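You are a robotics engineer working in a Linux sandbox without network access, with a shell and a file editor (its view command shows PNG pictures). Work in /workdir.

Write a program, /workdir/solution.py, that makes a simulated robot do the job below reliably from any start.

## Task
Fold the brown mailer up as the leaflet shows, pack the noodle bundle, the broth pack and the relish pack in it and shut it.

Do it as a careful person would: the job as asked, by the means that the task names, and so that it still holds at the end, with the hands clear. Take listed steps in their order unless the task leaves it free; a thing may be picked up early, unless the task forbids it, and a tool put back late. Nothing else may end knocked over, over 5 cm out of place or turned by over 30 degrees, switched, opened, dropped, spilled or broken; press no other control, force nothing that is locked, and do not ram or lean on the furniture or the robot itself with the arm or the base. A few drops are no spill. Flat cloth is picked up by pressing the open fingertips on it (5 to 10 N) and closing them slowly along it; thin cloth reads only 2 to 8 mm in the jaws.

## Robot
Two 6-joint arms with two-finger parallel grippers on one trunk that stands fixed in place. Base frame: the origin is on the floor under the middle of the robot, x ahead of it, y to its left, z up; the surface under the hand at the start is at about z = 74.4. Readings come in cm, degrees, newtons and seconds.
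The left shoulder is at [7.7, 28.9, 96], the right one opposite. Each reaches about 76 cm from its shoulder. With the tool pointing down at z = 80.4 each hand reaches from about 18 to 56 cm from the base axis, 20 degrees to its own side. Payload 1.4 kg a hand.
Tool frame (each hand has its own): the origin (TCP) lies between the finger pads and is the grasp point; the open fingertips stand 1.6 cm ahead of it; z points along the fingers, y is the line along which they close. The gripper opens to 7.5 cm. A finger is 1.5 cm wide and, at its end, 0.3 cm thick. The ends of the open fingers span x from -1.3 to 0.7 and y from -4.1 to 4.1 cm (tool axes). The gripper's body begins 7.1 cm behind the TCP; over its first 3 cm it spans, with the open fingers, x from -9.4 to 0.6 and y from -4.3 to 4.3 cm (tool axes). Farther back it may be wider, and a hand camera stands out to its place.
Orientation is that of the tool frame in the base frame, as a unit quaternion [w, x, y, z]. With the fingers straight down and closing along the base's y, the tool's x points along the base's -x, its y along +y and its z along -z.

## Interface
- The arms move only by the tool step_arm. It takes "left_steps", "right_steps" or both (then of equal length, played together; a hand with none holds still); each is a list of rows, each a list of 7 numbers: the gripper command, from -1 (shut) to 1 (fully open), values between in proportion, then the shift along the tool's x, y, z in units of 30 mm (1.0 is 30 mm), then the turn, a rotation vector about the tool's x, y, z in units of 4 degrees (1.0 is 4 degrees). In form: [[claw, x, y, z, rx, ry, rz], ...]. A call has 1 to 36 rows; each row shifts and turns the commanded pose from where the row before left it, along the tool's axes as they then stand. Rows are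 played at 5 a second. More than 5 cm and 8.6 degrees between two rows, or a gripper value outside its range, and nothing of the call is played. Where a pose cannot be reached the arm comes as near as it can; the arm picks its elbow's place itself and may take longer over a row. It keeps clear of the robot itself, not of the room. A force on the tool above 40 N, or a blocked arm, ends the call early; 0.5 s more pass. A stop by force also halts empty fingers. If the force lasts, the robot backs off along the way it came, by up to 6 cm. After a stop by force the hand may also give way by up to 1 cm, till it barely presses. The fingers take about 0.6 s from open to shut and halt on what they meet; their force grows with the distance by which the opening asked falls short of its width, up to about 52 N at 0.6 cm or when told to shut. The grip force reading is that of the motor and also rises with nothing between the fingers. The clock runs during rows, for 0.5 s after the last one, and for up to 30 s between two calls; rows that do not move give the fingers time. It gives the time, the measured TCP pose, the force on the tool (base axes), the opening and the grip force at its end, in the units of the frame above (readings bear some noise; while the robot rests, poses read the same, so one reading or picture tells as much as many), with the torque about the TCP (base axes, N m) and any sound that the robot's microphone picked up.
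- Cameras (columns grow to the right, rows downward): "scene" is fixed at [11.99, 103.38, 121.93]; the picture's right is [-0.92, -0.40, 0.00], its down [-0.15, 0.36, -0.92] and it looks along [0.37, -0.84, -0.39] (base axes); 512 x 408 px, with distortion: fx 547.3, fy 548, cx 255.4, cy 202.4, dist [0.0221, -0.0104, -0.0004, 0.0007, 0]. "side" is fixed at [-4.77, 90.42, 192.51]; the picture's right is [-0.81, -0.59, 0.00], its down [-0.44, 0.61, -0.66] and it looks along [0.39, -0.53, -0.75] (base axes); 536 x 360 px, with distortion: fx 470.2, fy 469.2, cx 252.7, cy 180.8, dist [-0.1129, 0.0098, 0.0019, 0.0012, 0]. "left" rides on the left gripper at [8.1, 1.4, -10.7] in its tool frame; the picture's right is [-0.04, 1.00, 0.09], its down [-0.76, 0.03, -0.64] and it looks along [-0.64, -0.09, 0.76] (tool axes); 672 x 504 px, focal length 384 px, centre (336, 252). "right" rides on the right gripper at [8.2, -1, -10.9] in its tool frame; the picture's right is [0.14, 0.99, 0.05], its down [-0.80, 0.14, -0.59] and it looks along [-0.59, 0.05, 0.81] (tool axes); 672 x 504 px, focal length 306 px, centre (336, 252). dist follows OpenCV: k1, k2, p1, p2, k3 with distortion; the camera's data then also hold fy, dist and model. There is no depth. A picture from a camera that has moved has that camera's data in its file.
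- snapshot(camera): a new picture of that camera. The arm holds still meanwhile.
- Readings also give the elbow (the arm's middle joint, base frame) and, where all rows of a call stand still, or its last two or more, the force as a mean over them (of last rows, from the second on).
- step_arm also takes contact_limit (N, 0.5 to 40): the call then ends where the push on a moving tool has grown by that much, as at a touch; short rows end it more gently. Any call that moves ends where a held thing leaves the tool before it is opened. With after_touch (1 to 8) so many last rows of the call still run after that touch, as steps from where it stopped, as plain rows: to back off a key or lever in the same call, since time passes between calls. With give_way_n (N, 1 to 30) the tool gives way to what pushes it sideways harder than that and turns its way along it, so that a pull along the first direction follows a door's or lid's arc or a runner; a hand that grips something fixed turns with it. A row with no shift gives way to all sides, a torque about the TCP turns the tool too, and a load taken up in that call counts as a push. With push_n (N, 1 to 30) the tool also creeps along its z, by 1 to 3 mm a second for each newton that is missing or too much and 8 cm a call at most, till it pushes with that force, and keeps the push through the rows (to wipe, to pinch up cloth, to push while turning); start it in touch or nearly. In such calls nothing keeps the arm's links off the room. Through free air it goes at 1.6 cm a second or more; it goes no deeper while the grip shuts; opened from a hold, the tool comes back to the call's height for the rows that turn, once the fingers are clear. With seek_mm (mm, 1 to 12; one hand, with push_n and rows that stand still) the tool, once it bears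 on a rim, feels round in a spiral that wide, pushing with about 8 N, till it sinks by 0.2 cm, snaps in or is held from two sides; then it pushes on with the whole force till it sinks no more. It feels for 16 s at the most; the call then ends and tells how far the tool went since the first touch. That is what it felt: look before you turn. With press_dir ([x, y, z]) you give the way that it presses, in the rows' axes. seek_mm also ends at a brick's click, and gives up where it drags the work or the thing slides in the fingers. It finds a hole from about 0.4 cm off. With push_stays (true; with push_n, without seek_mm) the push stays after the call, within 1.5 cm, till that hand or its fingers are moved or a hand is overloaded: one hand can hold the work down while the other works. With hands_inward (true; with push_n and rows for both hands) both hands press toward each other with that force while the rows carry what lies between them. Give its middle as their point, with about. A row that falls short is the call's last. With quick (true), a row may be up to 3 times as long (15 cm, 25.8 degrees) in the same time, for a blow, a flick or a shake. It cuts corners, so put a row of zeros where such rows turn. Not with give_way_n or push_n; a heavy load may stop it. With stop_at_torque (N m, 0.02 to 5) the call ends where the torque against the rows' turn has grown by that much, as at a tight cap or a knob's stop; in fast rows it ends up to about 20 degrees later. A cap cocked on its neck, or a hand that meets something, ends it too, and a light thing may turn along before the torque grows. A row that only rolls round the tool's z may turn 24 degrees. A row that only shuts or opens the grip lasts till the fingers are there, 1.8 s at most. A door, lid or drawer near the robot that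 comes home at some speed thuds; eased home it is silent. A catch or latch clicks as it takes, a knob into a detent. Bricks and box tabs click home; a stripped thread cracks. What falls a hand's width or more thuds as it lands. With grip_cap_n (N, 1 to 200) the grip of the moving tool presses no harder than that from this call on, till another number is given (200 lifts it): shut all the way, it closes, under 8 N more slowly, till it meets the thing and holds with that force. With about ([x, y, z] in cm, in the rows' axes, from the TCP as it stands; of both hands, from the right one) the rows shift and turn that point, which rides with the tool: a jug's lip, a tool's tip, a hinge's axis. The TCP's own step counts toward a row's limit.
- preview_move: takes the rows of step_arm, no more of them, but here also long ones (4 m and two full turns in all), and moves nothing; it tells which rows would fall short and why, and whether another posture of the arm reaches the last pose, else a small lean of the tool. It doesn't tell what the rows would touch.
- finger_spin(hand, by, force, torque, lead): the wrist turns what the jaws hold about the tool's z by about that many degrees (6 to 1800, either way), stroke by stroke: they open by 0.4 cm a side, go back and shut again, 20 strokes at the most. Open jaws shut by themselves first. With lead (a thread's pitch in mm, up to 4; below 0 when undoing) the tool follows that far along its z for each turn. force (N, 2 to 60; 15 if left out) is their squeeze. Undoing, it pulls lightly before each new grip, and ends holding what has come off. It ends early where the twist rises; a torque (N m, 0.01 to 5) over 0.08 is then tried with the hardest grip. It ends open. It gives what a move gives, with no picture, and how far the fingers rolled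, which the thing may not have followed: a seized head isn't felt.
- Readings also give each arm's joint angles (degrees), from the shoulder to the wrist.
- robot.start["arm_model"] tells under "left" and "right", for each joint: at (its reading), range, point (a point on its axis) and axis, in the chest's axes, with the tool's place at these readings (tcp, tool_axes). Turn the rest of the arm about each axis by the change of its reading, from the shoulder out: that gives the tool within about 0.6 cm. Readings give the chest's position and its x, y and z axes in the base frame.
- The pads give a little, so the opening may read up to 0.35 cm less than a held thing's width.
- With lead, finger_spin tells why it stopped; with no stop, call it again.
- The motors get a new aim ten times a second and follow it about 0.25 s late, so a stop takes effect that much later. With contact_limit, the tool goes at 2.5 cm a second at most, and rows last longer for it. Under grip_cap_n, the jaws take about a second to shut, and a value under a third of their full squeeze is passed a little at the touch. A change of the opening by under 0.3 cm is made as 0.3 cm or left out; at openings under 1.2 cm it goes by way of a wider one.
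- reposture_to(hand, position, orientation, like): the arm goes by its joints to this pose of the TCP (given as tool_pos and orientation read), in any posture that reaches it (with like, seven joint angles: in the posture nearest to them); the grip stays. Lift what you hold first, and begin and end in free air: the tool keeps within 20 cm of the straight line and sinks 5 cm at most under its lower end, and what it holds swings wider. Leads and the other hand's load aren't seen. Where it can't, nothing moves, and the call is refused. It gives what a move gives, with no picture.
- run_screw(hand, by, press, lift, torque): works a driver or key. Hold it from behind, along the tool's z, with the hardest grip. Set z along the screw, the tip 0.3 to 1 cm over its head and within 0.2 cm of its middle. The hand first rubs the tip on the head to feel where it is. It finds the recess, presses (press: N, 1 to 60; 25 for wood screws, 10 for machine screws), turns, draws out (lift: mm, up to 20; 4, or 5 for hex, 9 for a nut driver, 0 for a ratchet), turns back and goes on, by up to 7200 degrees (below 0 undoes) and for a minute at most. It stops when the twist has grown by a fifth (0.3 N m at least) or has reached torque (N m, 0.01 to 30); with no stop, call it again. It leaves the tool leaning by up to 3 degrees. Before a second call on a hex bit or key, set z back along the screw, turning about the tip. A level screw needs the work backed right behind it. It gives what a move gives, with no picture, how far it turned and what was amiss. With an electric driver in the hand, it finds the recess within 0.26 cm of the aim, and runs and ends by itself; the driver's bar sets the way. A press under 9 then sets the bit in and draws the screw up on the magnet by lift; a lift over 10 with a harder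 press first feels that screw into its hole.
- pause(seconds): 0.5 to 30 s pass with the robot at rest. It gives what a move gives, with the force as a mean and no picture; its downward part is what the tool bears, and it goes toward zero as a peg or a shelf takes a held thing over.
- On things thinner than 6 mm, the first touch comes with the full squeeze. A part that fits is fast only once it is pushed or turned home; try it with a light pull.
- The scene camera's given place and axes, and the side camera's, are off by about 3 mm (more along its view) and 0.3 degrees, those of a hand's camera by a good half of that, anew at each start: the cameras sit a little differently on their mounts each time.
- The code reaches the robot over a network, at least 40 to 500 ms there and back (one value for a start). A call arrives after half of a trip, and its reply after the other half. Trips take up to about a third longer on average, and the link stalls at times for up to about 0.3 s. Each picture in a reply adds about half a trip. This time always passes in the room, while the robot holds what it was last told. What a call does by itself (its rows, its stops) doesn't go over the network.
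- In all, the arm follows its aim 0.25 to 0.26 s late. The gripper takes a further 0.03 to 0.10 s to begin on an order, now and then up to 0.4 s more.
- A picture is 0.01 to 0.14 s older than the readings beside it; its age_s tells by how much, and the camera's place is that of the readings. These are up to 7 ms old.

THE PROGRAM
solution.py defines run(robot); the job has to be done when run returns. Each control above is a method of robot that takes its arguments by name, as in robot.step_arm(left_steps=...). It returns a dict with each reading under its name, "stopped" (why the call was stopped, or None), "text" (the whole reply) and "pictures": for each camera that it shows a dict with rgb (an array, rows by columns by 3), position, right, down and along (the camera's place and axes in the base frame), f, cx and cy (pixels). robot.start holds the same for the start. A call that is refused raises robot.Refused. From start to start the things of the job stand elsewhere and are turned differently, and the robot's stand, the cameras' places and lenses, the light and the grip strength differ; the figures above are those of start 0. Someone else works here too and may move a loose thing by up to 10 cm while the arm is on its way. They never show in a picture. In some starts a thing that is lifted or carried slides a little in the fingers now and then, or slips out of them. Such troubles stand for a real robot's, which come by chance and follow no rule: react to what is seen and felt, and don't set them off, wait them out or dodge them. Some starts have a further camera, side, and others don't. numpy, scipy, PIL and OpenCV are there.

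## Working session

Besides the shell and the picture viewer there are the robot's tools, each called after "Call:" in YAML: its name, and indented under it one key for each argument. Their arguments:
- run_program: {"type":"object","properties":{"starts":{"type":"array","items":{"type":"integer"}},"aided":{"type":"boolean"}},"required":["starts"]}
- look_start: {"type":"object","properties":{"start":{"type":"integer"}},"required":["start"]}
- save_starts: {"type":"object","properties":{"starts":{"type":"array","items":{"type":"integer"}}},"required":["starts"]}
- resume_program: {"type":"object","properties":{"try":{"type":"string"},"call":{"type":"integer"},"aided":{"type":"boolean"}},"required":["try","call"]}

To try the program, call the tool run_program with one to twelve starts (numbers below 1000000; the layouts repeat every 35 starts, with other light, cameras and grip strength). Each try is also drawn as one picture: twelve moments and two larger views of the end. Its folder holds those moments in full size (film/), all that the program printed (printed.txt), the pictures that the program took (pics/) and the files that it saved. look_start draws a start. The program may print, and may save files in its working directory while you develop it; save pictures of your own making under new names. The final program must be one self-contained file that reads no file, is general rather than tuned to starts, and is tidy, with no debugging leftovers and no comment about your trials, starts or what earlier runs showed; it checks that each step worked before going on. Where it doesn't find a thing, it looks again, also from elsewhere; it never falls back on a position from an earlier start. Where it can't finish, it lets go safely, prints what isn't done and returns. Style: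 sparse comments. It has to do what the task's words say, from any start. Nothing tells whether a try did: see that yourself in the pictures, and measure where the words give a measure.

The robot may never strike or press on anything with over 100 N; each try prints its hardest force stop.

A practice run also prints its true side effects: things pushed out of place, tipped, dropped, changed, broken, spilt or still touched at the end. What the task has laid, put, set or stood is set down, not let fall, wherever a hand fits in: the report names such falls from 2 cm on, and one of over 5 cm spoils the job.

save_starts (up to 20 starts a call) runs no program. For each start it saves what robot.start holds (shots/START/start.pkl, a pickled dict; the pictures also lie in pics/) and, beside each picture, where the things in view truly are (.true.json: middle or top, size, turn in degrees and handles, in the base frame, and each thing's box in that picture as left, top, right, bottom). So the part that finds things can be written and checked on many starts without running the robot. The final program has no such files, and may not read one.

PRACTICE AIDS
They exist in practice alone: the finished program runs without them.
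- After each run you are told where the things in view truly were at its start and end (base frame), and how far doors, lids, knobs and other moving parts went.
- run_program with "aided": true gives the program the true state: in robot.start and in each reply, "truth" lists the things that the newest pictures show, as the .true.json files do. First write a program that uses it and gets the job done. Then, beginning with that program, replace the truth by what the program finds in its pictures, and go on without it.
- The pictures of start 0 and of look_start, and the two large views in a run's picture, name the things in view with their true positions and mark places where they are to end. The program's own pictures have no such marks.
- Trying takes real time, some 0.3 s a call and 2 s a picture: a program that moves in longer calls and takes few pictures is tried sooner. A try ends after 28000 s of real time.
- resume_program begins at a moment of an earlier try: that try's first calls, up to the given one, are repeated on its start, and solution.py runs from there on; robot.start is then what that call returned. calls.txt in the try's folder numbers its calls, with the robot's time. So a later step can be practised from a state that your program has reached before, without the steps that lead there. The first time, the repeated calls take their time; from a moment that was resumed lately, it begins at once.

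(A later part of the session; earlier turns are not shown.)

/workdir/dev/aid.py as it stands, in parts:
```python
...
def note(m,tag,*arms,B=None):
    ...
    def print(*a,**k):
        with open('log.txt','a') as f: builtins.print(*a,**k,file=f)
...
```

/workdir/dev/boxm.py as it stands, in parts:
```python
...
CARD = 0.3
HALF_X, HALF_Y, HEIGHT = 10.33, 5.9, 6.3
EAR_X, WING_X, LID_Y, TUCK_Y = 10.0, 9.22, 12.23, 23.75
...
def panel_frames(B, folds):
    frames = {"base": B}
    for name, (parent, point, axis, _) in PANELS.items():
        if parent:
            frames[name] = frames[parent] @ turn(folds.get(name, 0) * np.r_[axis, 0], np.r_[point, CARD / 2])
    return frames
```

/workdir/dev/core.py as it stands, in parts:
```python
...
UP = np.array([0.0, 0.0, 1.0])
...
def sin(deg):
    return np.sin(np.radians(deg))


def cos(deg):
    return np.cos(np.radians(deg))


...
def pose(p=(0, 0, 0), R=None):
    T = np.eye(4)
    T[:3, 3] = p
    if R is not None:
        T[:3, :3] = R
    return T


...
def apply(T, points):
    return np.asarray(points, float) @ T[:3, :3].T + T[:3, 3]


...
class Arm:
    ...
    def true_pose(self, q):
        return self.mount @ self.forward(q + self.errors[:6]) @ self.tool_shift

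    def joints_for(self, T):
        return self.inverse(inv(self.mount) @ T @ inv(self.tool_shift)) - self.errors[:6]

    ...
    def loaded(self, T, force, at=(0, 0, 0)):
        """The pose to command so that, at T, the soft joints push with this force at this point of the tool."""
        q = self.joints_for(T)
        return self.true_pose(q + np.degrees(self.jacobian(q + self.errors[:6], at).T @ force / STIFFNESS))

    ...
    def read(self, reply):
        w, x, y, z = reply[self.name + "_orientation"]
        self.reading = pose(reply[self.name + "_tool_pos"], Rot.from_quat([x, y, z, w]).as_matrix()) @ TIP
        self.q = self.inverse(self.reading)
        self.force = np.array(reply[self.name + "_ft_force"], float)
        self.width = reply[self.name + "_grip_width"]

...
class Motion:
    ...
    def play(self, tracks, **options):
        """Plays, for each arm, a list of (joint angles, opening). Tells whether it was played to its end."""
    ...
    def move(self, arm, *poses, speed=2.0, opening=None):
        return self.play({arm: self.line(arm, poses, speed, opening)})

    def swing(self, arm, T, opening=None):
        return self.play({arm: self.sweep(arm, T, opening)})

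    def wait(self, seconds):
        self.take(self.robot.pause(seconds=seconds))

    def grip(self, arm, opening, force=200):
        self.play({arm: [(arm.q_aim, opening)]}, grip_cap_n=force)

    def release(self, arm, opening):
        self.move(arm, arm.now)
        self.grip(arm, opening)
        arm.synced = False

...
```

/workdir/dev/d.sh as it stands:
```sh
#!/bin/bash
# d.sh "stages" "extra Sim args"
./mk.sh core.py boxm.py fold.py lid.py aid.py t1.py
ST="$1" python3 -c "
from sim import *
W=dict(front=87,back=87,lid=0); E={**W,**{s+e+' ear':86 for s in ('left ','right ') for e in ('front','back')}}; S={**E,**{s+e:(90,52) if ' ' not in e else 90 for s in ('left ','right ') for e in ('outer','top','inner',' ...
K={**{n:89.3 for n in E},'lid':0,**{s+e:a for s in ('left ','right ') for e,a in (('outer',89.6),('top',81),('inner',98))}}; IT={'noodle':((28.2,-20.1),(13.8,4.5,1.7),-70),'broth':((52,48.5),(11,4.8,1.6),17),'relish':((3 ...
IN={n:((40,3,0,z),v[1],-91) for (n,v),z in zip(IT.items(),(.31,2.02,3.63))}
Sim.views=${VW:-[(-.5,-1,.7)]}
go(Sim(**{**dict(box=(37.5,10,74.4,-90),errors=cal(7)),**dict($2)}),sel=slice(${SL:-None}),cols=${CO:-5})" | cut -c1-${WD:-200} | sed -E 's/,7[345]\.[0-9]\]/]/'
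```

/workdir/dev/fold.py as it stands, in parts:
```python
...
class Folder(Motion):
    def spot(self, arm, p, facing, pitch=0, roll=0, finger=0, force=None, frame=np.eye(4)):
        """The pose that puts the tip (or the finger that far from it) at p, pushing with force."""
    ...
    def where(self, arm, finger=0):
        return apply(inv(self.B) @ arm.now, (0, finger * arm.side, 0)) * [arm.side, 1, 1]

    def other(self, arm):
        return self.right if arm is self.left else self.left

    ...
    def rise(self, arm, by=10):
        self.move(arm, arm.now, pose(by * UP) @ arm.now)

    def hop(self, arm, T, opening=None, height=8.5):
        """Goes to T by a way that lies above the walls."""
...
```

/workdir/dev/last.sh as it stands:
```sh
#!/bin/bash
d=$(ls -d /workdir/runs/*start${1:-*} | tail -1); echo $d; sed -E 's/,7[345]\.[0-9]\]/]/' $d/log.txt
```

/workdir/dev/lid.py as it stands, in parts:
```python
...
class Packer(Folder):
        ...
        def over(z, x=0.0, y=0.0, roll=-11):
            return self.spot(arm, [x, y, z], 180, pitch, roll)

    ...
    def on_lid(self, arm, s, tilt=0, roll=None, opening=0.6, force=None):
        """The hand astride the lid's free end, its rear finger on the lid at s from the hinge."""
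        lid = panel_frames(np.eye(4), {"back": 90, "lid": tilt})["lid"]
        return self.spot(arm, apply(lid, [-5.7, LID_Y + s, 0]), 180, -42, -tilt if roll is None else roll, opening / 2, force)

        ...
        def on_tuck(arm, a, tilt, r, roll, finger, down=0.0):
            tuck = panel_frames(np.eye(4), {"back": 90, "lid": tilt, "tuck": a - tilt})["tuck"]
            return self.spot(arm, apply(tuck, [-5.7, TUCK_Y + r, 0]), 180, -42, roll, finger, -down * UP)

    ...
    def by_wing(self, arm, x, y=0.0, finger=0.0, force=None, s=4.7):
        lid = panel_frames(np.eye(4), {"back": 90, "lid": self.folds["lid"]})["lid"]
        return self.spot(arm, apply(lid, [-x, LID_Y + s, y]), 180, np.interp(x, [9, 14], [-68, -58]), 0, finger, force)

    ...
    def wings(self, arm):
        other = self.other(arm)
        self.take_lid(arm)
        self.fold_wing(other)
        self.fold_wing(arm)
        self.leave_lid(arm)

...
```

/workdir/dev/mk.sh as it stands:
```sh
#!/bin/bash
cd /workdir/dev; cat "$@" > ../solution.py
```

```bash
cd /workdir; cat dev/lid.py; cat dev/aid.py dev/t1.py; cat d.sh mk.sh last.sh
```

```text
# ---------------------------------------------------------------- packing and shutting

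PACKS = "noodle", "broth", "relish"
PACK_HEIGHT, GRIP_HEIGHT = 1.6, 0.45


class Packer(Folder):
    def grasps(self, P):
        """(ease, arm, pitch, pose) of the ways to take a pack, the best first."""
        found = []
        for arm, back, pitch, roll in product(self.arms, (0, 180), (-20, -10, -30, 0, -40, -48), (0, -9, 9)):
            T = hand(P[:3, 3] + (GRIP_HEIGHT + abs(roll) / 25) * UP, heading(P) + back, pitch, roll)
            margin = min(arm.margin(T), arm.margin(pose(9 * UP) @ T))
            found.append((min(margin, 10 + margin / 10) - abs(roll) / 2 - abs(pitch + 20) / 8 + arm.side * P[1, 3] / 3, arm, pitch, T))
        return sorted(found, key=lambda grasp: -grasp[0])

    def pick(self, name):
        _, arm, pitch, T = self.grasps(self.packs[name])[0]
        self.hop(arm, pose(2.2 * UP) @ T, 7.5)
        self.settle(arm, pose(2.2 * UP) @ T, 0.2, 2)
        self.move(arm, pose(-2.2 * UP) @ arm.aim, speed=1)
        self.settle(arm, T, 0.15, 2)
        self.grip(arm, 0, 6)
        note(self, 'picked', arm)
        self.move(arm, pose(9 * UP) @ T)
        return arm, pitch

    def pack(self, name):
        arm, pitch = self.pick(name)
        z = CARD + PACKS.index(name) * PACK_HEIGHT + GRIP_HEIGHT

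        def over(z, x=0.0, y=0.0, roll=-11):
            return self.spot(arm, [x, y, z], 180, pitch, roll)

        self.swing(arm, over(10, -20, -5, -14))
        self.move(arm, over(10, -3, -4, -14), over(8), over(z + 1.2))
        self.settle(arm, over(z + 1.2), 0.25, 1)
        self.move(arm, pose(-1.5 * UP) @ arm.aim, speed=0.7)
        note(self, 'down', arm)
        self.release(arm, arm.width + 0.8)
        self.move(arm, over(z + 1), over(8), over(10, -3, -4, -14), over(10, -20, -5, -14))
        self.look('packed')

    def on_lid(self, arm, s, tilt=0, roll=None, opening=0.6, force=None):
        """The hand astride the lid's free end, its rear finger on the lid at s from the hinge."""
        lid = panel_frames(np.eye(4), {"back": 90, "lid": tilt})["lid"]
        return self.spot(arm, apply(lid, [-5.7, LID_Y + s, 0]), 180, -42, -tilt if roll is None else roll, opening / 2, force)

    def fold_tuck(self, arm):
        """Bends the flap over in the jaws, then presses it down and clamps it flat against the lid."""
        clamp = self.other(arm)

        def on_tuck(arm, a, tilt, r, roll, finger, down=0.0):
            tuck = panel_frames(np.eye(4), {"back": 90, "lid": tilt, "tuck": a - tilt})["tuck"]
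            return self.spot(arm, apply(tuck, [-5.7, TUCK_Y + r, 0]), 180, -42, roll, finger, -down * UP)

        def pressing(a, down=0.0):
            opening = 3.6 * sin(max(a, 90)) + np.interp(a, [100, 135], [2.6, 0.6])
            return clamp.joints_for(pose(0.3 * UP) @ on_tuck(clamp, a, lean, 3.6, 0, -opening / 2, down)), opening

        astride = on_tuck(arm, 0, 0, 3.3, 0, CARD / 2)
        self.swing(arm, self.spot(arm, [-15, -2, 26], 180, -42), 4)
        self.move(arm, pose(4 * UP) @ astride, astride)
        self.grip(arm, 0)
        self.move(arm, *[on_tuck(arm, a, -7, 3.3, -a, CARD / 2, 9) for a in np.linspace(0, 78, 13)])
        note(self, 'bent', arm)
        lean = np.degrees((HALF_Y - 3.3 - self.where(arm)[1]) / (TUCK_Y - LID_Y))
        self.swing(clamp, self.spot(clamp, [-15, 0, 24], 180, -42), 6.2)
        self.move(clamp, pose(3 * UP) @ clamp.true_pose(pressing(80)[0]))
        self.play({clamp: [pressing(80), pressing(83, 3), pressing(86, 6)]})
        note(self, 'on tuck', clamp)
        self.release(arm, 3)
        self.move(arm, on_tuck(arm, 82, 0, 9, -75, 0), self.spot(arm, [-16, -2, 17], 180, -45, -35))
        note(self, 'left', clamp)
        for part in (86, 130), (130, 175):
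            self.play({clamp: [pressing(a, np.interp(a, [90, 130, 160], [7, 6, 1])) for a in np.linspace(*part, 8)]}, grip_cap_n=200)
            note(self, 'pressing', clamp)
        self.grip(clamp, 0)
        self.wait(4)
        self.release(clamp, 3)
        self.move(clamp, self.on_lid(clamp, 10.5, opening=5), self.on_lid(clamp, 15, opening=5), opening=6.5)
        self.move(clamp, self.spot(clamp, [-18, 3, 20], 180, -50))
        self.look('clamped')

    def by_wing(self, arm, x, y=0.0, finger=0.0, force=None, s=4.7):
        lid = panel_frames(np.eye(4), {"back": 90, "lid": self.folds["lid"]})["lid"]
        return self.spot(arm, apply(lid, [-x, LID_Y + s, y]), 180, np.interp(x, [9, 14], [-68, -58]), 0, finger, force)

    def take_lid(self, arm):
        self.move(arm, self.by_wing(arm, 17, s=7.5), self.by_wing(arm, 7.4, s=7.5), opening=4)
        self.grip(arm, 0)
        self.move(arm, self.by_wing(arm, 7.4, force=-6 * UP, s=7.5))
        self.look('held')

    def fold_wing(self, arm):
        """The front finger pushes the wing round; then the jaws clamp it flat against the lid."""
        holder = self.other(arm)
        held = holder.aim

        def pressing(a):
            x, y = around(WING_X, min(a, 135), 3.8, np.interp(a, [20, 90], [0.5, 0.1]))
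            y = min(y, np.interp(a, [135, 180], [y, 0.3]) if a > 135 else y)
            opening = max(0, y + np.interp(a, [-20, 40, 100, 135], [1.3, 2, 2, 0.3]))
            force = np.interp(a, [0, 100, 140, 180], [0, 4, 4, 1]) * np.array([sin(a), -cos(min(a, 100)), 0])
            T = self.by_wing(arm, x, y, -opening / 2, force)
            brace = holder.loaded(held, -0.7 * self.B[:3, :3] @ (force * [arm.side, 1, 1]))
            return (arm.joints_for(T), opening), (holder.joints_for(brace), 0)

        self.move(arm, self.by_wing(arm, 17, -1.8), arm.true_pose(pressing(-20)[0][0]), opening=0)
        for part in (-20, 45), (45, 95), (95, 135), (135, 180):
            self.play(dict(zip((arm, holder), zip(*map(pressing, np.linspace(*part, 8))))))
            note(self, 'pressing', arm)
        self.grip(arm, 0)
        self.move(arm, self.by_wing(arm, 6.8, force=-6 * UP))
        note(self, 'clamped', arm)
        self.leave_lid(holder)

    def leave_lid(self, arm):
        self.release(arm, 3)
        self.move(arm, self.by_wing(arm, 9, 1), self.by_wing(arm, 17), opening=5)
        self.look('left')

    def lower_lid(self, arm):
        def astride(tilt, s, roll, opening, down):
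            return arm.joints_for(self.on_lid(arm, s, tilt, roll, opening, -down * UP)), opening

        stages = [(-8, 12, 0, 5.5, 0), (2, 10, 0, 4, 3), (25, 9.3, -8, 3.6, 3), (52, 8.5, -22, 3.4, 3), (72, 8.5, -36, 3.4, 3), (80, 8.5, -10, 5, 3), (92, 9, 5, 5, 12)]
        self.hop(arm, arm.true_pose(astride(*stages[0])[0]), 5.5, 21)
        for part in zip(stages, stages[1:]):
            self.play({arm: [astride(*p) for p in np.linspace(*part, 9)[1:]]})
            note(self, 'lid', arm)
        self.rise(arm, 5)
        self.look('shut')

    def wings(self, arm):
        other = self.other(arm)
        self.take_lid(arm)
        self.fold_wing(other)
        self.fold_wing(arm)
        self.leave_lid(arm)

    def shut(self, arm):
        self.fold_tuck(arm)
        self.wings(arm)
        self.lower_lid(arm)

import pickle, sys, os
sys.path.insert(0,'/workdir/dev')
np.set_printoptions(precision=2,suppress=True,linewidth=200)
SHORT={'front wall':'F','back wall':'B','left front ear':'LFe','right front ear':'RFe','left back ear':'LBe','right back ear':'RBe','left outer wall':'Lo','left wall top':'Lt','left inner wall':'Li','right outer wall':'Ro','right wall top':'Rt','right inner wall':'Ri','lid':'lid','tuck flap':'tuck','left lid wing':'Lw','right lid wing':'Rw'}
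def tdict(r): return {t['name']:t for t in r.get('truth',[])}
def tangles(r):
    d=tdict(r); A={v:d['brown mailer '+k]['now'] for k,v in SHORT.items() if 'brown mailer '+k in d}
    for k in ('left back ear','right back ear'):
        if 'B' not in A and 'brown mailer '+k in d and 'brown mailer' in d and d['brown mailer']['tilt']<2:
            a=np.array(d['brown mailer '+k]['axis']); a=a*np.sign(a[2]); y=d['brown mailer']['yaw']; A['B']=np.degrees(np.arctan2(a[2],a[1]*cos(y)-a[0]*sin(y)))
    return A
def tbox(r):
    d=tdict(r); m=d['brown mailer']; yaw=m['yaw']; c=np.array(m['centre'],float)
    A=[0j];B=[complex(*c[:2])]
    for k,v in {'left outer wall':-10.33,'right outer wall':10.33,'front wall':-5.9j,'back wall':5.93j}.items():
        if 'brown mailer '+k in d: A.append(v);B.append(complex(*d['brown mailer '+k]['pivot'][:2]))
    A=np.array(A);B=np.array(B)
    if len(A)>3:
        yaw+=np.clip(wrap(np.degrees(np.angle(((B-B.mean())*np.conj(A-A.mean())).sum()))-yaw),-.5,.5)
    if not m['tilt']: c[2]=(c[2]+sum(m['foot_top_z']))/3
    return flat_pose(c[0],c[1],c[2]-.15,yaw)
KNOWN=('clock','left_','right_','chest','left joints allow','right joints allow')
SAID={}
def note(m,tag,*arms,B=None):
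    r=m.reply; s=f"{tag} t{r['clock']:.0f}"
    if 'truth' in r and 'brown mailer' in tdict(r):
        b=tdict(r)['brown mailer']; s+=f" box{b['centre']}{b['yaw']:.0f}/{b['tilt']} ".replace(', ',',')+' '.join(f'{k}{v:.0f}' for k,v in tangles(r).items() if abs(v-SAID.get(k,0))>=.8 and not SAID.update({k:v}))
        if B is None: B=m.B if b['tilt']>8 else tbox(r)
    for a in arms:
        s+=f" |{a.name[0]} {(inv(B)@a.now)[:3,3].round(1)} F{(B[:3,:3].T@a.force).round().astype(int)}"+(f" w{a.width:.2f}/{r[a.name+'_grasp_force']:.0f}" if a.width-a.opening>.1 else '')
    extra=[l for l in r['text'].split('\n') if not l.startswith(KNOWN)]
    print(' '.join(s.split()),*sorted(m.__dict__.pop('touched',[])))
    if 'touch' in r: m.robot.shot(tag)
_take=Motion.take
def take(self,r):
    _take(self,r); self.touched=self.__dict__.get('touched',set())|set(r.get('touch',[]))
    extra=[l for l in r['text'].split('\n') if not l.startswith(KNOWN)]
    self.touched|={'!'+e.replace('ARMS CLOSE ','').split(' at ')[0].replace(' ','_') for e in extra if e[:4] in ('ARMS','PLAT')}; extra=[e for e in extra if e[:4] not in ('ARMS','PLAT')]
    if extra or r['stopped']: print('  !!',round(r['clock']),*extra)
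    if 'sim' not in sys.modules and hasattr(self.left,'q_aim'):
        with open('state.pkl','ab') as f: pickle.dump((skey(r),{a.name:dict(q_aim=a.q_aim,opening=a.opening,errors=a.errors) for a in self.arms},{k:v for k,v in r.items() if k!='pictures'},getattr(self,'kept',None)),f)
Motion.take=take
def skey(r): return tuple(r['left_tool_pos'])+tuple(r['right_tool_pos'])+(r['clock'],)
def states(path):
    with open(path,'rb') as f:
        while f.peek(1): yield pickle.load(f)
def resume(robot,name,cls=Motion):
    m=cls(robot); k=np.array(skey(robot.start)); s=min(states(f'/workdir/runs/{name}/state.pkl'),key=lambda s:np.abs(k-s[0]).sum()); print('resumed',np.abs(k-s[0]).sum())
    for a in m.arms: a.__dict__.update(s[1][a.name]); a.set_errors(a.errors)
    m.kept=s[3]
    return m
def begin(robot,s=0,cls=Motion):
    m=cls(robot); C=pickle.load(open('/workdir/dev/cal.pkl','rb'))
    for a in m.arms: a.set_errors(C[s,a.name])
    m.play({a:m.sweep(a,hand([32,30*a.side,90],180),0) for a in m.arms})
    return m
def easy(a,p):
    d=p-a.root; r=np.hypot(*d[:2]); return hand(p,np.degrees(np.arctan2(d[1],d[0]))+180,-np.clip((r-25)*1.2,0,45))
def twist(m,B2):
    B=tbox(m.reply); M=blend(B,B2,.5); P={a:apply(inv(M),apply(M,[0,1,0])+[0,11*a.side,0]) for a in m.arms}
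    g=lambda a,B,z: easy(a,apply(B,P[a]+[0,0,z]))
    m.play({a:m.sweep(a,g(a,B,4),0) for a in m.arms})
    m.play({a:m.line(a,[g(a,B,.3),a.loaded(g(a,B,.3),-5*UP)],1) for a in m.arms})
    m.play({a:[(a.joints_for(a.loaded(g(a,blend(B,B2,t),.3),-5*UP)),0) for t in np.linspace(0,1,20)] for a in m.arms})
    m.play({a:m.line(a,[g(a,B2,4)],1) for a in m.arms}); note(m,'turned')
    m.play({a:m.sweep(a,hand([32,30*a.side,90],180),0) for a in m.arms})
if 'sim' not in sys.modules:
    import builtins
    def print(*a,**k):
        with open('log.txt','a') as f: builtins.print(*a,**k,file=f)
def _take_front(self,arm):
    self.swing(arm,pose(9*UP)@self.on_front(arm),4); self.move(arm,self.on_front(arm)); self.grip(arm,0)
Folder.tf=_take_front
TN={'front':'front wall','back':'back wall','lid':'lid','tuck':'tuck flap'}
for s_ in ('left ','right '): TN.update({s_+'front ear':s_+'front ear',s_+'back ear':s_+'back ear',s_+'wing':s_+'lid wing',s_+'outer':s_+'outer wall',s_+'top':s_+'wall top',s_+'inner':s_+'inner wall'})
Folder.tw=lambda self,arm,*p: self.tow(arm,self.place(arm,*p))
def _look(self,tag='look'):
    self.B=tbox(self.reply); note(self,tag); d=tdict(self.reply)
    self.folds={**self.__dict__.get('folds',{'back':69}),**{n:d['brown mailer '+t]['now'] for n,t in TN.items() if 'brown mailer '+t in d}}; self.folds['back']=tangles(self.reply).get('B',self.folds['back'])
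    self.packs={**self.__dict__.get('packs',{'noodle':flat_pose(28.2,-20.1,74.85,-70),'broth':flat_pose(52,48.5,74.85,17),'relish':flat_pose(38.9,-39.1,74.85,-151)}),**{n.split()[0]:flat_pose(*t['centre'][:2],t['centre'][2]-t['size'][2]/2,t['yaw']) for n,t in d.items() if n.split()[0] in PACKS}}
    if tag=='packed': print('  ',*[f"{n} {(inv(self.B)@P)[:3,3].round(1)} {heading(inv(self.B)@P):.0f}" for n,P in self.packs.items()])
Folder.look=_look
def run(robot):
    cfg=open('/workdir/dev/cfg.txt').read().split('\n') if 'sim' not in sys.modules else ['7',os.environ['ST']]
    m=resume(robot,cfg[0],Packer) if '_' in cfg[0] else begin(robot,int(cfg[0]),Packer); m.look()
    try:
        for s in cfg[1].split(): eval('m.'+s+('' if ')' in s else '()'),{**globals(),**dict(m=m,L=m.left,R=m.right)})
    except Failed as e: print('FAILED',e)cat: d.sh: No such file or directory
cat: mk.sh: No such file or directory
cat: last.sh: No such file or directory
```

```bash
cd /workdir; cat dev/x.py; cat runs/044_start7/log.txt | tail -30; cat runs/045_start7/log.txt; ls runs/044_start7 runs/044_start7/film
```

```text
def _x(self,arm):
    self.hop(arm,self.spot(arm,[0,-3,13],180,-20),0,13)
    for y,f in ((-4,10),(-4,22),(-4,33)):
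        self.move(arm,self.spot(arm,[0,y,6.9],180,-20,force=-f*UP),speed=1); note(self,f'f{f}',arm)
    self.wait(20); self.move(arm,arm.now); self.move(arm,pose(7*UP)@arm.now,speed=.3); self.look('up'); self.wait(10); self.look('later')
Folder.x=_x
look t512 box[41.3,4.4,75.0]-93/0 F89 B89 RFe90 Lo90 Lt82 Li97 Ro90 Rt81 Ri98
bent t522 box[41.4,4.4,75.2]-94/2 B89 lid-2 tuck84 |r [ 6. 4.1 17.9] F[ 1 -1 10] w0.22/55
on tuck t528 box[41.4,4.4,75.0]-94/0 lid-5 tuck85 |l [-6. 6.9 18.9] F[-2 3 10]
left t534 box[41.4,4.4,75.0]-94/0 lid-2 tuck93 |l [-5.9 6.2 18.2] F[ 0 -2 4]
pressing t536 box[41.4,4.4,75.0]-94/0 lid0 tuck140 |l [-6.1 5. 14.6] F[0 1 3]
  !! 539 stopped in row 8 (left hand): the held thing left the tool; the commanded pose is now the measured one
pressing t539 box[41.7,4.3,75.0]-95/0 lid-0 tuck172 |l [-6.2 6. 14.5] F[0 0 0]
clamped t552 box[41.8,4.3,75.0]-94/0 lid0 tuck103
held t558 box[42.1,4.9,75.0]-94/0 B90 tuck102
pressing t563 box[42.0,4.9,75.0]-94/0 Lw30 Rw1 |l [-12.4 6.4 11. ] F[-2 4 1]
pressing t565 box[42.0,4.9,75.0]-94/0 Lw94 |l [-8.6 5.6 11.5] F[-3 1 1]
pressing t568 box[42.0,5.0,75.0]-94/0 Lw136 |l [-6.2 4.9 11.1] F[-1 0 0]
pressing t570 box[42.0,5.0,75.0]-94/0 Lw172 |l [-6.5 5.8 11.1] F[ 1 -3 0]
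clamped t573 box[42.0,5.0,75.0]-94/0 |l [-6.7 5.8 10.8] F[ 0 -2 5] w0.50/55
left t578 box[42.1,5.0,75.0]-94/0
pressing t582 box[42.1,5.0,75.0]-94/0 Rw34 |r [12.7 6.8 11.2] F[1 3 0]
pressing t585 box[42.2,4.9,75.0]-93/0 Rw114 |r [ 8.3 4.7 11.8] F[2 0 0]
pressing t587 box[42.4,5.0,75.0]-92/0 tuck101 Rw137 |r [ 7.1 4.6 11.7] F[6 0 1]
pressing t590 box[42.3,5.1,75.0]-93/0 lid-0 Rw172 |r [ 7.1 5.8 11.6] F[ 2 -1 3]
clamped t597 box[42.3,5.1,75.0]-93/0 |r [ 7.3 5.9 11.4] F[2 0 8] w0.63/23
left t602 box[42.5,5.2,75.0]-94/0 Lw104
left t607 box[42.7,5.4,75.0]-95/0 Rw104
lid t616 box[42.7,5.4,75.0]-95/0 lid5 tuck115 |r [ 6.2 3.3 16.1] F[ 2 -3 1]
lid t618 box[42.7,5.4,75.0]-95/0 B91 lid18 |r [ 6. 0.8 15.2] F[0 1 6] w3.76/2
  !! 621 stopped in row 7 (right hand): the held thing left the tool; the commanded pose is now the measured one
lid t621 box[42.8,5.5,75.0]-95/0 lid48 |r [ 5.9 -2.3 11.9] F[1 0 1]
lid t623 box[42.8,5.5,75.0]-95/0 lid75 |r [ 6. -3.8 7.9] F[0 0 1]
lid t626 box[42.8,5.5,75.0]-95/0 lid84 tuck102 |r [ 6.3 -5. 7.1] F[0 1 2]
lid t629 box[42.7,5.4,75.0]-95/0 lid92 |r [ 6.7 -5.6 6.5] F[ 5 -2 17]
shut t631 box[42.7,5.4,75.0]-95/0 lid66 tuck104
resumed 0.05999999999999717
look t631 box[42.7,5.4,75.0]-95/0 F89 RFe90 Lo90 Lt82 Li97 Ro90 Rt81 Ri98 lid66 tuck104 Lw103 Rw103
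f10 t637 box[44.4,5.4,75.0]-92/0 lid66 |r [ 2.2 -7.7 3.3] F[-1 0 2]
f22 t639 box[44.5,5.3,75.0]-92/0 lid81 tuck102 |r [ 4.1 -9.3 0.3] F[ 0 -1 6]
f33 t641 box[44.5,5.3,75.0]-92/0 |r [ 4.4 -9.4 0.2] F[-3 1 19]
up t670 box[44.5,5.3,75.0]-92/0 lid62 tuck104
later t680 box[44.5,5.3,75.0]-92/0
runs/044_start7:
calls.txt
film
film.png
log.txt
printed.txt
solution.py
state.pkl

runs/044_start7/film:
00_508s.png
01_508s.png
02_536s.png
03_536s.png
04_565s.png
05_565s.png
06_596s.png
07_596s.png
08_629s.png
09_629s.png
10_631s.png
11_631s.png
```

```bash
cd /workdir; cat runs/044_start7/printed.txt | cut -c1-1500; python3 -c "
import json
for t in json.load(open('shots/7/pics/000_side.true.json'))['things']:
    if any(k in t['name'] for k in ('lid','tuck','leaf')) or t['name']=='brown mailer': print(t)
"; cat dev/crease.py; tail -12 runs/044_start7/calls.txt | cut -c1-150; sed -n 300,330p runs/042_start7/calls.txt | cut -c1-100
```

```text
{'name': 'brown mailer', 'centre': [38.1, 10.5, 75.0], 'size': [20.6, 11.8, 0.3], 'yaw': -102.0, 'tilt': 0, 'foot_top_z': [74.8, 75.1], 'box': [281, 137, 371, 207]}
{'name': 'brown mailer right lid wing', 'centre': [53.2, -4.7, 75.0], 'handles': [[53.9, -7.1, 75.0]], 'moves': 'turns', 'axis': [-0.98, 0.21, 0.0], 'pivot': [53.5, -2.3, 75.0], 'now': 0.0, 'shut_open': [90.0, 0.0], 'box': [275, 105, 309, 128]}
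def RANGE(n): return (-10,178) if n=='lid' else (-100,172)
def TRIM(n,o):
    box=lambda x0,x1,y0,y1: np.array([(x0,y0),(x1,y0),(x1,y1),(x0,y1)])
    if n=='base': return [box(-9.44,9.44,-5.9,5.9),box(9.9,10.33,-5.9,5.9),box(-9.9,-10.33,-5.9,5.9)]
    if 'inner' in n:
        s=np.sign(o[0,0]); o=o.copy(); o[:,0]=np.clip(o[:,0],-23.42,23.42); return [o,box(s*23,s*23.69,2.1,4.15),box(s*23,s*23.69,-2.1,-4.15)]
    return [o]
class Crease:
    def __init__(s,sim): s.sim=sim; s.rest=np.zeros(16); s.top=np.zeros(16); s.j=[sim.m.joint(n).id for n in sim.H]; s.L=np.array([sim.len[n] for n in sim.H])
    def preset(s,n,a):
        a,r=a if isinstance(a,tuple) else (a,a)
        i=s.sim.H.index(n); s.rest[i]=r; s.top[i]=max(a,11+r/.63); s.sim.d.qpos[s.sim.hq[i]]=np.radians(a); s.update(0)
    def update(s,dt):
        S=s.sim; q=np.degrees(S.d.qpos[S.hq]); c=S.P.get('back',.37); b=7+c*np.abs(q); s.rest+=(np.clip(s.rest,q-np.where(q>0,b,11),q+np.where(q>0,11,b))-s.rest)*min(1,dt/.2)
        s.top=np.maximum(s.top,np.abs(q)); S.m.jnt_stiffness[s.j]=S.P.get('my',1)*s.L*(.75+.003*s.top)/np.radians(np.maximum(11,7+c*s.top))
        S.m.qpos_spring[S.hq]=np.radians(s.rest)
        if S.P.get('lock'):
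            for i,n in enumerate(S.H):
                a={'outer':89.6,'top':81,'inner':98,'front':89.3,'back':89.3}.get(n.split()[-1])
                if a: S.m.qpos_spring[S.hq[i]]=np.radians(a); S.m.jnt_stiffness[s.j[i]]=30; S.m.dof_damping[S.hd[i]]=1
307 607.3 s step_arm
308 609.2 s step_arm
309 610.3 s reposture_to
310 612.0 s step_arm
311 613.2 s step_arm
312 615.7 s step_arm
313 618.2 s step_arm
314 620.8 s step_arm
315 623.4 s step_arm
316 626.4 s step_arm
317 628.9 s step_arm
318 631.1 s step_arm
300 581.5 s step_arm
301 582.7 s step_arm
302 584.0 s step_arm
303 585.3 s step_arm
304 588.1 s step_arm
305 589.4 s step_arm
306 590.5 s reposture_to
307 591.9 s step_arm
308 594.0 s step_arm
309 595.5 s step_arm
310 596.7 s step_arm
311 598.0 s step_arm
312 599.6 s step_arm
313 601.1 s step_arm
314 602.1 s step_arm
315 603.6 s step_arm
316 605.1 s step_arm
317 606.4 s step_arm
318 607.6 s step_arm
319 608.9 s step_arm
320 610.0 s step_arm
321 611.1 s step_arm
322 612.2 s step_arm
323 613.5 s step_arm
324 617.3 s pause
325 620.6 s step_arm
326 623.4 s step_arm
327 625.9 s step_arm
328 628.4 s step_arm
329 631.0 s step_arm
330 633.5 s step_arm
```

```bash
cd /workdir/dev; cat > x.py <<'E'
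def _x(self,arm):
    def on(t,s,f=0,x=0):
        lid = panel_frames(np.eye(4), {"back": 90, "lid": t})["lid"]
        return self.spot(arm,apply(lid,[x,LID_Y+s,-.3]),180,-25,force=-f*UP)
    self.hop(arm,on(55,9),0,18)
    self.move(arm,*[on(t,9,np.interp(t,[60,90],[1,4])) for t in np.linspace(60,90,7)],speed=1); note(self,'down',arm)
    for f in (10,22,33):
        self.move(arm,on(90,9.5,f),speed=1); note(self,f'f{f}',arm)
    self.wait(25); note(self,'waited',arm); self.move(arm,arm.now); self.move(arm,*[on(t,9) for t in np.linspace(90,50,7)],speed=.3); self.look('up'); self.wait(10); self.look('later')
Folder.x=_x
E
printf '044_start7\nx(R)\n' > cfg.txt; ./mk.sh core.py boxm.py fold.py lid.py aid.py t1.py x.py
```

```text
(no output)
```

Call:
resume_program:
  try: "044_start7"
  call: 318
  aided: true

```text
start 7: the program ran to its end; ended at 646 s after 7 calls; force stops 1, the hardest at 40 N; side effects: kit box lid is still touched; picture: runs/046_start7/film.png
truly, at the start (base frame, cm): brown mailer middle [38.1, 10.5, 75.0], turned -102.0 degrees; noodle bundle middle [30.3, -18.6, 75.7], turned -50.0 degrees; brown mailer inside top [38.5, 10.4, 75.1], turned -102.0 degrees; broth pack middle [52.0, 48.5, 75.6], turned 17.0 degrees; relish pack middle [38.9, -39.1, 75.6], turned -151.0 degrees; brown mailer right inner wall middle [33.7, -9.5, 75.0], turned to 0.0 degrees (shut 90.0, open 0.0); brown mailer right wall top middle [34.5, -6.1, 75.0], turned to 0.0 degrees (shut 90.0, open 0.0); brown mailer right outer wall middle [35.2, -2.7, 75.0], turned to -0.0 degrees (shut 90.0, open 0.0); brown mailer right front ear middle [26.7, 0.0, 75.0], turned to -0.0 degrees (shut 90.0, open 0.0); brown mailer right back ear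 middle [44.1, -3.8, 75.0], turned to 0.0 degrees (shut 90.0, open 0.0); brown mailer front wall middle [29.3, 12.4, 75.0], turned to 0.0 degrees (shut 90.0, open 0.0); brown mailer left front ear middle [32.1, 24.7, 75.0], turned to -0.0 degrees (shut 90.0, open 0.0); brown mailer left outer wall middle [41.0, 23.6, 75.0], turned to -0.0 degrees (shut 90.0, open 0.0); brown mailer right lid wing middle [53.2, -4.7, 75.0], turned to 0.0 degrees (shut 90.0, open 0.0); brown mailer left wall top middle [41.7, 27.0, 75.0], turned to 0.0 degrees (shut 90.0, open 0.0); brown mailer back wall middle [47.0, 8.5, 75.0], turned to -0.0 degrees (shut 90.0, open 0.0)
truly, at the end (base frame, cm): brown mailer middle [42.7, 5.4, 75.0], turned -95.0 degrees; noodle bundle middle [42.8, 5.1, 76.0], turned -94.0 degrees; broth pack middle [42.5, 5.5, 77.6], turned -95.0 degrees; relish pack middle [42.6, 4.9, 79.1], turned -95.0 degrees; brown mailer lid middle [43.6, 5.3, 84.0], turned to 61.4 degrees (shut 90.0, open 0.0); brown mailer tuck flap middle [37.4, 5.9, 84.3], turned to 93.1 degrees (shut 90.0, open 0.0); brown mailer back wall middle [48.6, 4.9, 78.1], turned to 89.9 degrees (shut 90.0, open 0.0); brown mailer left lid wing middle [43.2, 14.1, 82.1], turned to 103.2 degrees (shut 90.0, open 0.0); brown mailer right lid wing middle [41.7, -3.2, 82.1], turned to 103.1 degrees (shut 90.0, open 0.0); brown mailer front wall middle [36.8, 5.9, 78.1], turned to 89.3 degrees (shut 90.0, open 0.0); brown mailer left wall top middle [43.6, 15.4, 81.3], turned to 82.1 degrees (shut 90.0, open 0.0); brown mailer right wall top middle [41.8, -4.6, 81.3], turned to 81.5 degrees (shut 90.0, open 0.0); brown mailer left inner wall middle [43.5, 15.0, 78.3], turned to 97.2 degrees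 (shut 90.0, open 0.0); brown mailer right inner wall middle [41.9, -4.2, 78.3], turned to 97.8 degrees (shut 90.0, open 0.0); brown mailer left outer wall middle [43.6, 15.7, 78.2], turned to 89.6 degrees (shut 90.0, open 0.0); brown mailer right outer wall middle [41.8, -4.9, 78.2], turned to 89.6 degrees (shut 90.0, open 0.0)
truly, parts that move: brown mailer right inner wall turns from 90 (shut) to 0 (open) degrees: 0 at the start, 0 to 97.8 on the way, 97.8 at the end; brown mailer right wall top turns from 90 (shut) to 0 (open) degrees: 0 at the start, 0 to 81.5 on the way, 81.5 at the end; brown mailer right outer wall turns from 90 (shut) to 0 (open) degrees: -0 at the start, -0 to 89.6 on the way, 89.6 at the end; brown mailer right front ear turns from 90 (shut) to 0 (open) degrees: -0 at the start, -0 to -0 on the way, -0 at the end; brown mailer right back ear turns from 90 (shut) to 0 (open) degrees: 0 at the start, 0 to 0 on the way, 0 at the end; brown mailer front wall turns from 90 (shut) to 0 (open) degrees: 0 at the start, 0 to 89.4 on the way, 89.3 at the end; brown mailer left front ear turns from 90 (shut) to 0 (open) degrees: -0 at the start, -0 to -0 on the way, -0 at the end; brown mailer left outer wall turns from 90 (shut) to 0 (open) degrees: -0 at the start, -0 to 89.6 on the way, 89.6 at the end
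```

```bash
cd /workdir/dev; ./last.sh
```

```text
/workdir/runs/046_start7
resumed 0.05999999999999717
look t631 box[42.7,5.4]-95/0 F89 B91 Lo90 Lt82 Li97 Ro90 Rt81 Ri98 lid66 tuck104
down t640 box[42.7,5.4]-95/0 lid61 tuck102 |r [-0.6 -0.5 10.1] F[ 3 0 12]
f10 t641 box[42.7,5.4]-95/0 F87 B90 lid62 tuck99 |r [-0.5 -0.4 9.9] F[ 3 1 20]
f22 t644 box[42.7,5.4]-95/0 F84 B87 lid67 tuck91 |r [-0. -0.4 8.8] F[ 5 0 31]
  !! 646 stops so far: 1, the hardest at 40 N stopped in row 6 (right hand): the force on the tool passed its limit at 40 N (the readings are from after the stop); the commanded pose is now the measured one
FAILED stopped in row 6 (right hand): the force on the tool passed its limit at 40 N (the readings are from after the stop); the commanded pose is now the measured one
```

```bash
cd /workdir/dev; cat > x.py <<'E'
def _x(self,arm):
    T=arm.now
    for f in (18,24,29):
        self.move(arm,arm.loaded(pose(-.3*UP)@T,-f*UP),speed=1); note(self,f'f{f}',arm)
    self.wait(25); note(self,'waited',arm); self.move(arm,arm.now)
    for z in (.5,1,2,4,6): self.move(arm,pose(z*UP)@T,speed=.3); note(self,'up',arm)
Folder.x=_x
E
printf '044_start7\nx(R)\n' > cfg.txt; ./mk.sh core.py boxm.py fold.py lid.py aid.py t1.py x.py
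```

```text
(no output)
```

Call:
resume_program:
  try: "044_start7"
  call: 317
  aided: true

```text
start 7: the program ran to its end; ended at 672 s after 10 calls; force stops 0; side effects: none; picture: runs/047_start7/film.png
truly, at the start (base frame, cm): brown mailer middle [38.1, 10.5, 75.0], turned -102.0 degrees; noodle bundle middle [30.3, -18.6, 75.7], turned -50.0 degrees; brown mailer inside top [38.5, 10.4, 75.1], turned -102.0 degrees; broth pack middle [52.0, 48.5, 75.6], turned 17.0 degrees; relish pack middle [38.9, -39.1, 75.6], turned -151.0 degrees; brown mailer right inner wall middle [33.7, -9.5, 75.0], turned to 0.0 degrees (shut 90.0, open 0.0); brown mailer right wall top middle [34.5, -6.1, 75.0], turned to 0.0 degrees (shut 90.0, open 0.0); brown mailer right outer wall middle [35.2, -2.7, 75.0], turned to -0.0 degrees (shut 90.0, open 0.0); brown mailer right front ear middle [26.7, 0.0, 75.0], turned to -0.0 degrees (shut 90.0, open 0.0); brown mailer right back ear middle [44.1, -3.8, 75.0], turned to 0.0 degrees (shut 90.0, open 0.0); brown mailer front wall middle [29.3, 12.4, 75.0], turned to 0.0 degrees (shut 90.0, open 0.0); brown mailer left front ear middle [32.1, 24.7, 75.0], turned to -0.0 degrees (shut 90.0, open 0.0); brown mailer left outer wall middle [41.0, 23.6, 75.0], turned to -0.0 degrees (shut 90.0, open 0.0); brown mailer right lid wing middle [53.2, -4.7, 75.0], turned to 0.0 degrees (shut 90.0, open 0.0); brown mailer left wall top middle [41.7, 27.0, 75.0], turned to 0.0 degrees (shut 90.0, open 0.0); brown mailer back wall middle [47.0, 8.5, 75.0], turned to -0.0 degrees (shut 90.0, open 0.0)
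truly, at the end (base frame, cm): brown mailer middle [42.7, 5.4, 75.0], turned -95.0 degrees; broth pack middle [42.6, 5.5, 77.6], turned -95.0 degrees; relish pack middle [42.6, 4.9, 79.1], turned -95.0 degrees; brown mailer right lid wing middle [41.5, -3.2, 81.3], turned to 103.1 degrees (shut 90.0, open 0.0); brown mailer tuck flap middle [37.5, 5.9, 82.7], turned to 103.9 degrees (shut 90.0, open 0.0); brown mailer right wall top middle [41.9, -4.6, 81.3], turned to 81.5 degrees (shut 90.0, open 0.0); brown mailer lid middle [43.2, 5.4, 83.4], turned to 67.3 degrees (shut 90.0, open 0.0); brown mailer right front ear middle [38.6, -4.3, 78.0], turned to 89.5 degrees (shut 90.0, open 0.0); brown mailer left wall top middle [43.6, 15.4, 81.3], turned to 82.1 degrees (shut 90.0, open 0.0); brown mailer right inner wall middle [41.9, -4.2, 78.3], turned to 97.8 degrees (shut 90.0, open 0.0); brown mailer right outer wall middle [41.9, -4.9, 78.2], turned to 89.6 degrees (shut 90.0, open 0.0); brown mailer front wall middle [36.8, 5.9, 78.1], turned to 89.4 degrees (shut 90.0, open 0.0); brown mailer left lid wing middle [43.0, 14.1, 81.3], turned to 103.2 degrees (shut 90.0, open 0.0); brown mailer left outer wall middle [43.6, 15.7, 78.2], turned to 89.6 degrees (shut 90.0, open 0.0); brown mailer left inner wall middle [43.5, 15.0, 78.3], turned to 97.2 degrees (shut 90.0, open 0.0); brown mailer back wall middle [48.5, 4.9, 78.1], turned to 91.2 degrees (shut 90.0, open 0.0)
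truly, parts that move: brown mailer right inner wall turns from 90 (shut) to 0 (open) degrees: 0 at the start, 0 to 97.9 on the way, 97.8 at the end; brown mailer right wall top turns from 90 (shut) to 0 (open) degrees: 0 at the start, 0 to 81.5 on the way, 81.5 at the end; brown mailer right outer wall turns from 90 (shut) to 0 (open) degrees: -0 at the start, -0 to 89.6 on the way, 89.6 at the end; brown mailer right front ear turns from 90 (shut) to 0 (open) degrees: -0 at the start, -0 to 89.5 on the way, 89.5 at the end; brown mailer right back ear turns from 90 (shut) to 0 (open) degrees: 0 at the start, 0 to 0 on the way, 0 at the end; brown mailer front wall turns from 90 (shut) to 0 (open) degrees: 0 at the start, 0 to 89.5 on the way, 89.4 at the end; brown mailer left front ear turns from 90 (shut) to 0 (open) degrees: -0 at the start, -0 to -0 on the way, -0 at the end; brown mailer left outer wall turns from 90 (shut) to 0 (open) degrees: -0 at the start, -0 to 89.6 on the way, 89.6 at the end
```

```bash
cd /workdir/dev; ./last.sh
```

```text
/workdir/runs/047_start7
resumed 0.06999999999999162
look t629 box[42.7,5.4]-95/0 F89 RFe90 Lo90 Lt82 Li97 Ro90 Rt81 Ri98 lid92 tuck102 Lw103 Rw103
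f18 t630 box[42.7,5.4]-95/0 |r [ 6.9 -5.5 6.3] F[ 3 -4 23]
f24 t632 box[42.7,5.4]-95/0 |r [ 7.3 -5.8 5.6] F[ 2 -4 27]
f29 t634 box[42.7,5.4]-95/0 |r [ 7.5 -5.7 5.5] F[ 1 -3 32]
waited t660 box[42.7,5.4]-95/0 |r [ 7.4 -5.7 5.5] F[ 2 -3 31]
up t664 box[42.7,5.4]-95/0 lid90 |r [ 6.5 -5.4 6.9] F[1 0 0]
up t665 box[42.7,5.4]-95/0 lid88 |r [ 6.5 -5.4 7.3] F[0 1 0]
up t667 box[42.7,5.4]-95/0 lid82 |r [ 6.4 -5.4 8.2] F[ 0 0 -1]
up t669 box[42.7,5.4]-95/0 lid72 |r [ 6.6 -5.7 9.9] F[0 0 0]
up t672 box[42.7,5.4]-95/0 lid67 tuck104 |r [ 6.7 -5.8 11.8] F[-2 1 -2]
```

```bash
cd /workdir/dev; cp lid.py lid_v2.py; python3 - <<'E'
s=open('lid.py').read()
a=s.index("    def on_lid("); b=s.index("    def by_wing(")
s=s[:a]+s[b:]
a=s.index("    def lower_lid("); b=s.index("    def wings(")
s=s[:a]+'''    def on_tuck(self, lid, tuck, r):
        """The point on the outside of the tuck flap, or of the lid if r is negative, that far from their crease."""
        frame = panel_frames(np.eye(4), {"back": 90, "lid": lid, "tuck": tuck})["tuck" if r > 0 else "lid"]
        return apply(frame, [-5.7, TUCK_Y + r, 0])

    def astride(self, arm, lid, tuck, roll, down, opening=None):
        """The front finger on the tuck flap and the rear one on the lid."""
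        p = self.on_tuck(lid, tuck, 3.4)
        span = (3.4 * sin(tuck) + CARD / 2 * (1 - cos(tuck))) / cos(roll + lid)
        opening = span if opening is None else opening
        return arm.joints_for(self.spot(arm, p, 180, -42, roll, -opening / 2, -down * UP)), opening

    def fold_tuck(self, arm):
        """Bends the flap over in the jaws, for the other hand to take over."""
        taker = self.other(arm)

        def holding(a, lid=0, r=3.3, down=0):
            return self.spot(arm, self.on_tuck(lid, a - lid, r), 180, -42, -min(a, 78), CARD / 2, -down * UP)

        self.swing(arm, self.spot(arm, [-15, -2, 26], 180, -42), 4)
        self.move(arm, holding(0, r=7.3), holding(0))
        self.grip(arm, 0)
        self.move(arm, *[holding(a, -7, down=9) for a in np.linspace(0, 78, 13)])
        note(self, 'bent', arm)
        lean = np.degrees((HALF_Y - 3.3 - self.where(arm)[1]) / (TUCK_Y - LID_Y))
        self.swing(taker, self.spot(taker, [-15, 0, 24], 180, -42), 6.2)
        self.move(taker, pose(3 * UP) @ taker.true_pose(self.astride(taker, lean, 80, 0, 0, 6.2)[0]))
        self.play({taker: [self.astride(taker, lean, tuck, 0, down, 6.2) for tuck, down in ((80, 0), (84, 3), (88, 6))]})
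        note(self, 'on tuck', taker)
        self.release(arm, 3)
        self.move(arm, holding(82, r=9), self.spot(arm, [-18, -2, 19], 180, -45, -35))
        note(self, 'left', taker)
        return lean

    def lower_lid(self, arm, lean):
        def pressing(lid, s, roll, opening, down):
            return arm.joints_for(self.spot(arm, self.on_tuck(lid, 0, -s), 180, -42, roll, opening / 2, -down * UP)), opening

        self.play({arm: [self.astride(arm, *p) for p in np.linspace((lean, 90, 0, 6, 6.2), (0, 112, 10, 6, 3.4), 8)]}, grip_cap_n=200)
        note(self, 'astride', arm)
        for part in (0, 25), (25, 50), (50, 60), (60, 69):
            self.play({arm: [self.astride(arm, lid, 112, 10 - lid, np.interp(lid, [0, 50], [6, 3])) for lid in np.linspace(*part, 7)]})
            note(self, 'lid', arm)
        stages = [(69, 1.9, -59, 3.4, 3), (72, 1.9, -50, 4.6, 3), (78, 1.9, -10, 5, 4), (91, 2, 5, 5, 12)]
        for part in zip(stages, stages[1:]):
            self.play({arm: [pressing(*p) for p in np.linspace(*part, 9)[1:]]})
            note(self, 'lid', arm)
        self.rise(arm, 5)
        self.look('shut')

'''+s[b:]
s=s.replace('''        self.fold_tuck(arm)
        self.wings(arm)
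        self.lower_lid(arm)''','''        self.wings(arm)
        self.tuck_in(arm)

    def tuck_in(self, arm):
        self.lower_lid(self.other(arm), self.fold_tuck(arm))''')
open('lid.py','w').write(s)
E
VW="[(-1,-.25,.25)]" ./d.sh "tuck_in(R) wait(3) look" "box=(40,3,74.4,-91),folds={**K,'left wing':100,'right wing':100},lock=1,items=IN"
```

```text
look t1 box[40.0,3.0]-91/0 F89 B89 LFe90 RFe90 LBe90 RBe90 Lo90 Lt81 Li98 Ro90 Rt81 Ri98 Lw100 Rw100
bent t12 box[40.4,2.9]-90/1 lid-1 tuck81 |r [ 6.2 3.7 17.3] F[ 1 -1 9] w0.25/0 R:tuck
on tuck t18 box[40.5,2.9]-90/0 |l [-6.1 6.7 18.6] F[-2 -1 7] L:tuck R:tuck
left t24 box[40.6,2.8]-90/0 lid4 tuck76 |l [-6.1 6. 18.4] F[ 0 -1 6] L:tuck R:tuck
astride t26 box[40.6,2.8]-90/0 lid16 tuck81 |l [-6. 2.4 16.9] F[ 0 -2 8] L:tuck
lid t28 box[41.9,3.0]-94/0 lid54 tuck56 |l [-6. -3.6 13.4] F[ 0 -1 2] L:tuck
lid t30 box[42.1,3.0]-94/0 lid70 tuck53 |l [-6. -6.2 10.3] F[ 0 -1 1] L:tuck
lid t33 box[42.3,2.9]-94/0 lid76 |l [-5.9 -7. 8.8] F[0 0 1] L:tuck
lid t35 box[42.6,2.7]-95/0 lid81 tuck55 |l [-5.9 -7.7 7.1] F[ 0 -1 1] !PLATFORM_left_J_-0.6 L:tuck
lid t37 box[43.0,2.6]-95/0 lid77 tuck51 |l [-6. -9.3 6.1] F[0 0 1] !PLATFORM_left_J_-1.9 L:tuck
lid t40 box[43.2,2.5]-95/0 tuck52 |l [ -6.1 -11. 6.9] F[0 0 1] L:tuck
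lid t42 box[44.0,2.4]-97/0 lid66 tuck56 |l [ -7.4 -14.7 3.3] F[ 0 -1 1] L:tuck
shut t43 box[44.0,2.4]-98/0 lid47 tuck46 L:tuck
look t46 box[44.0,2.4]-98/0
```

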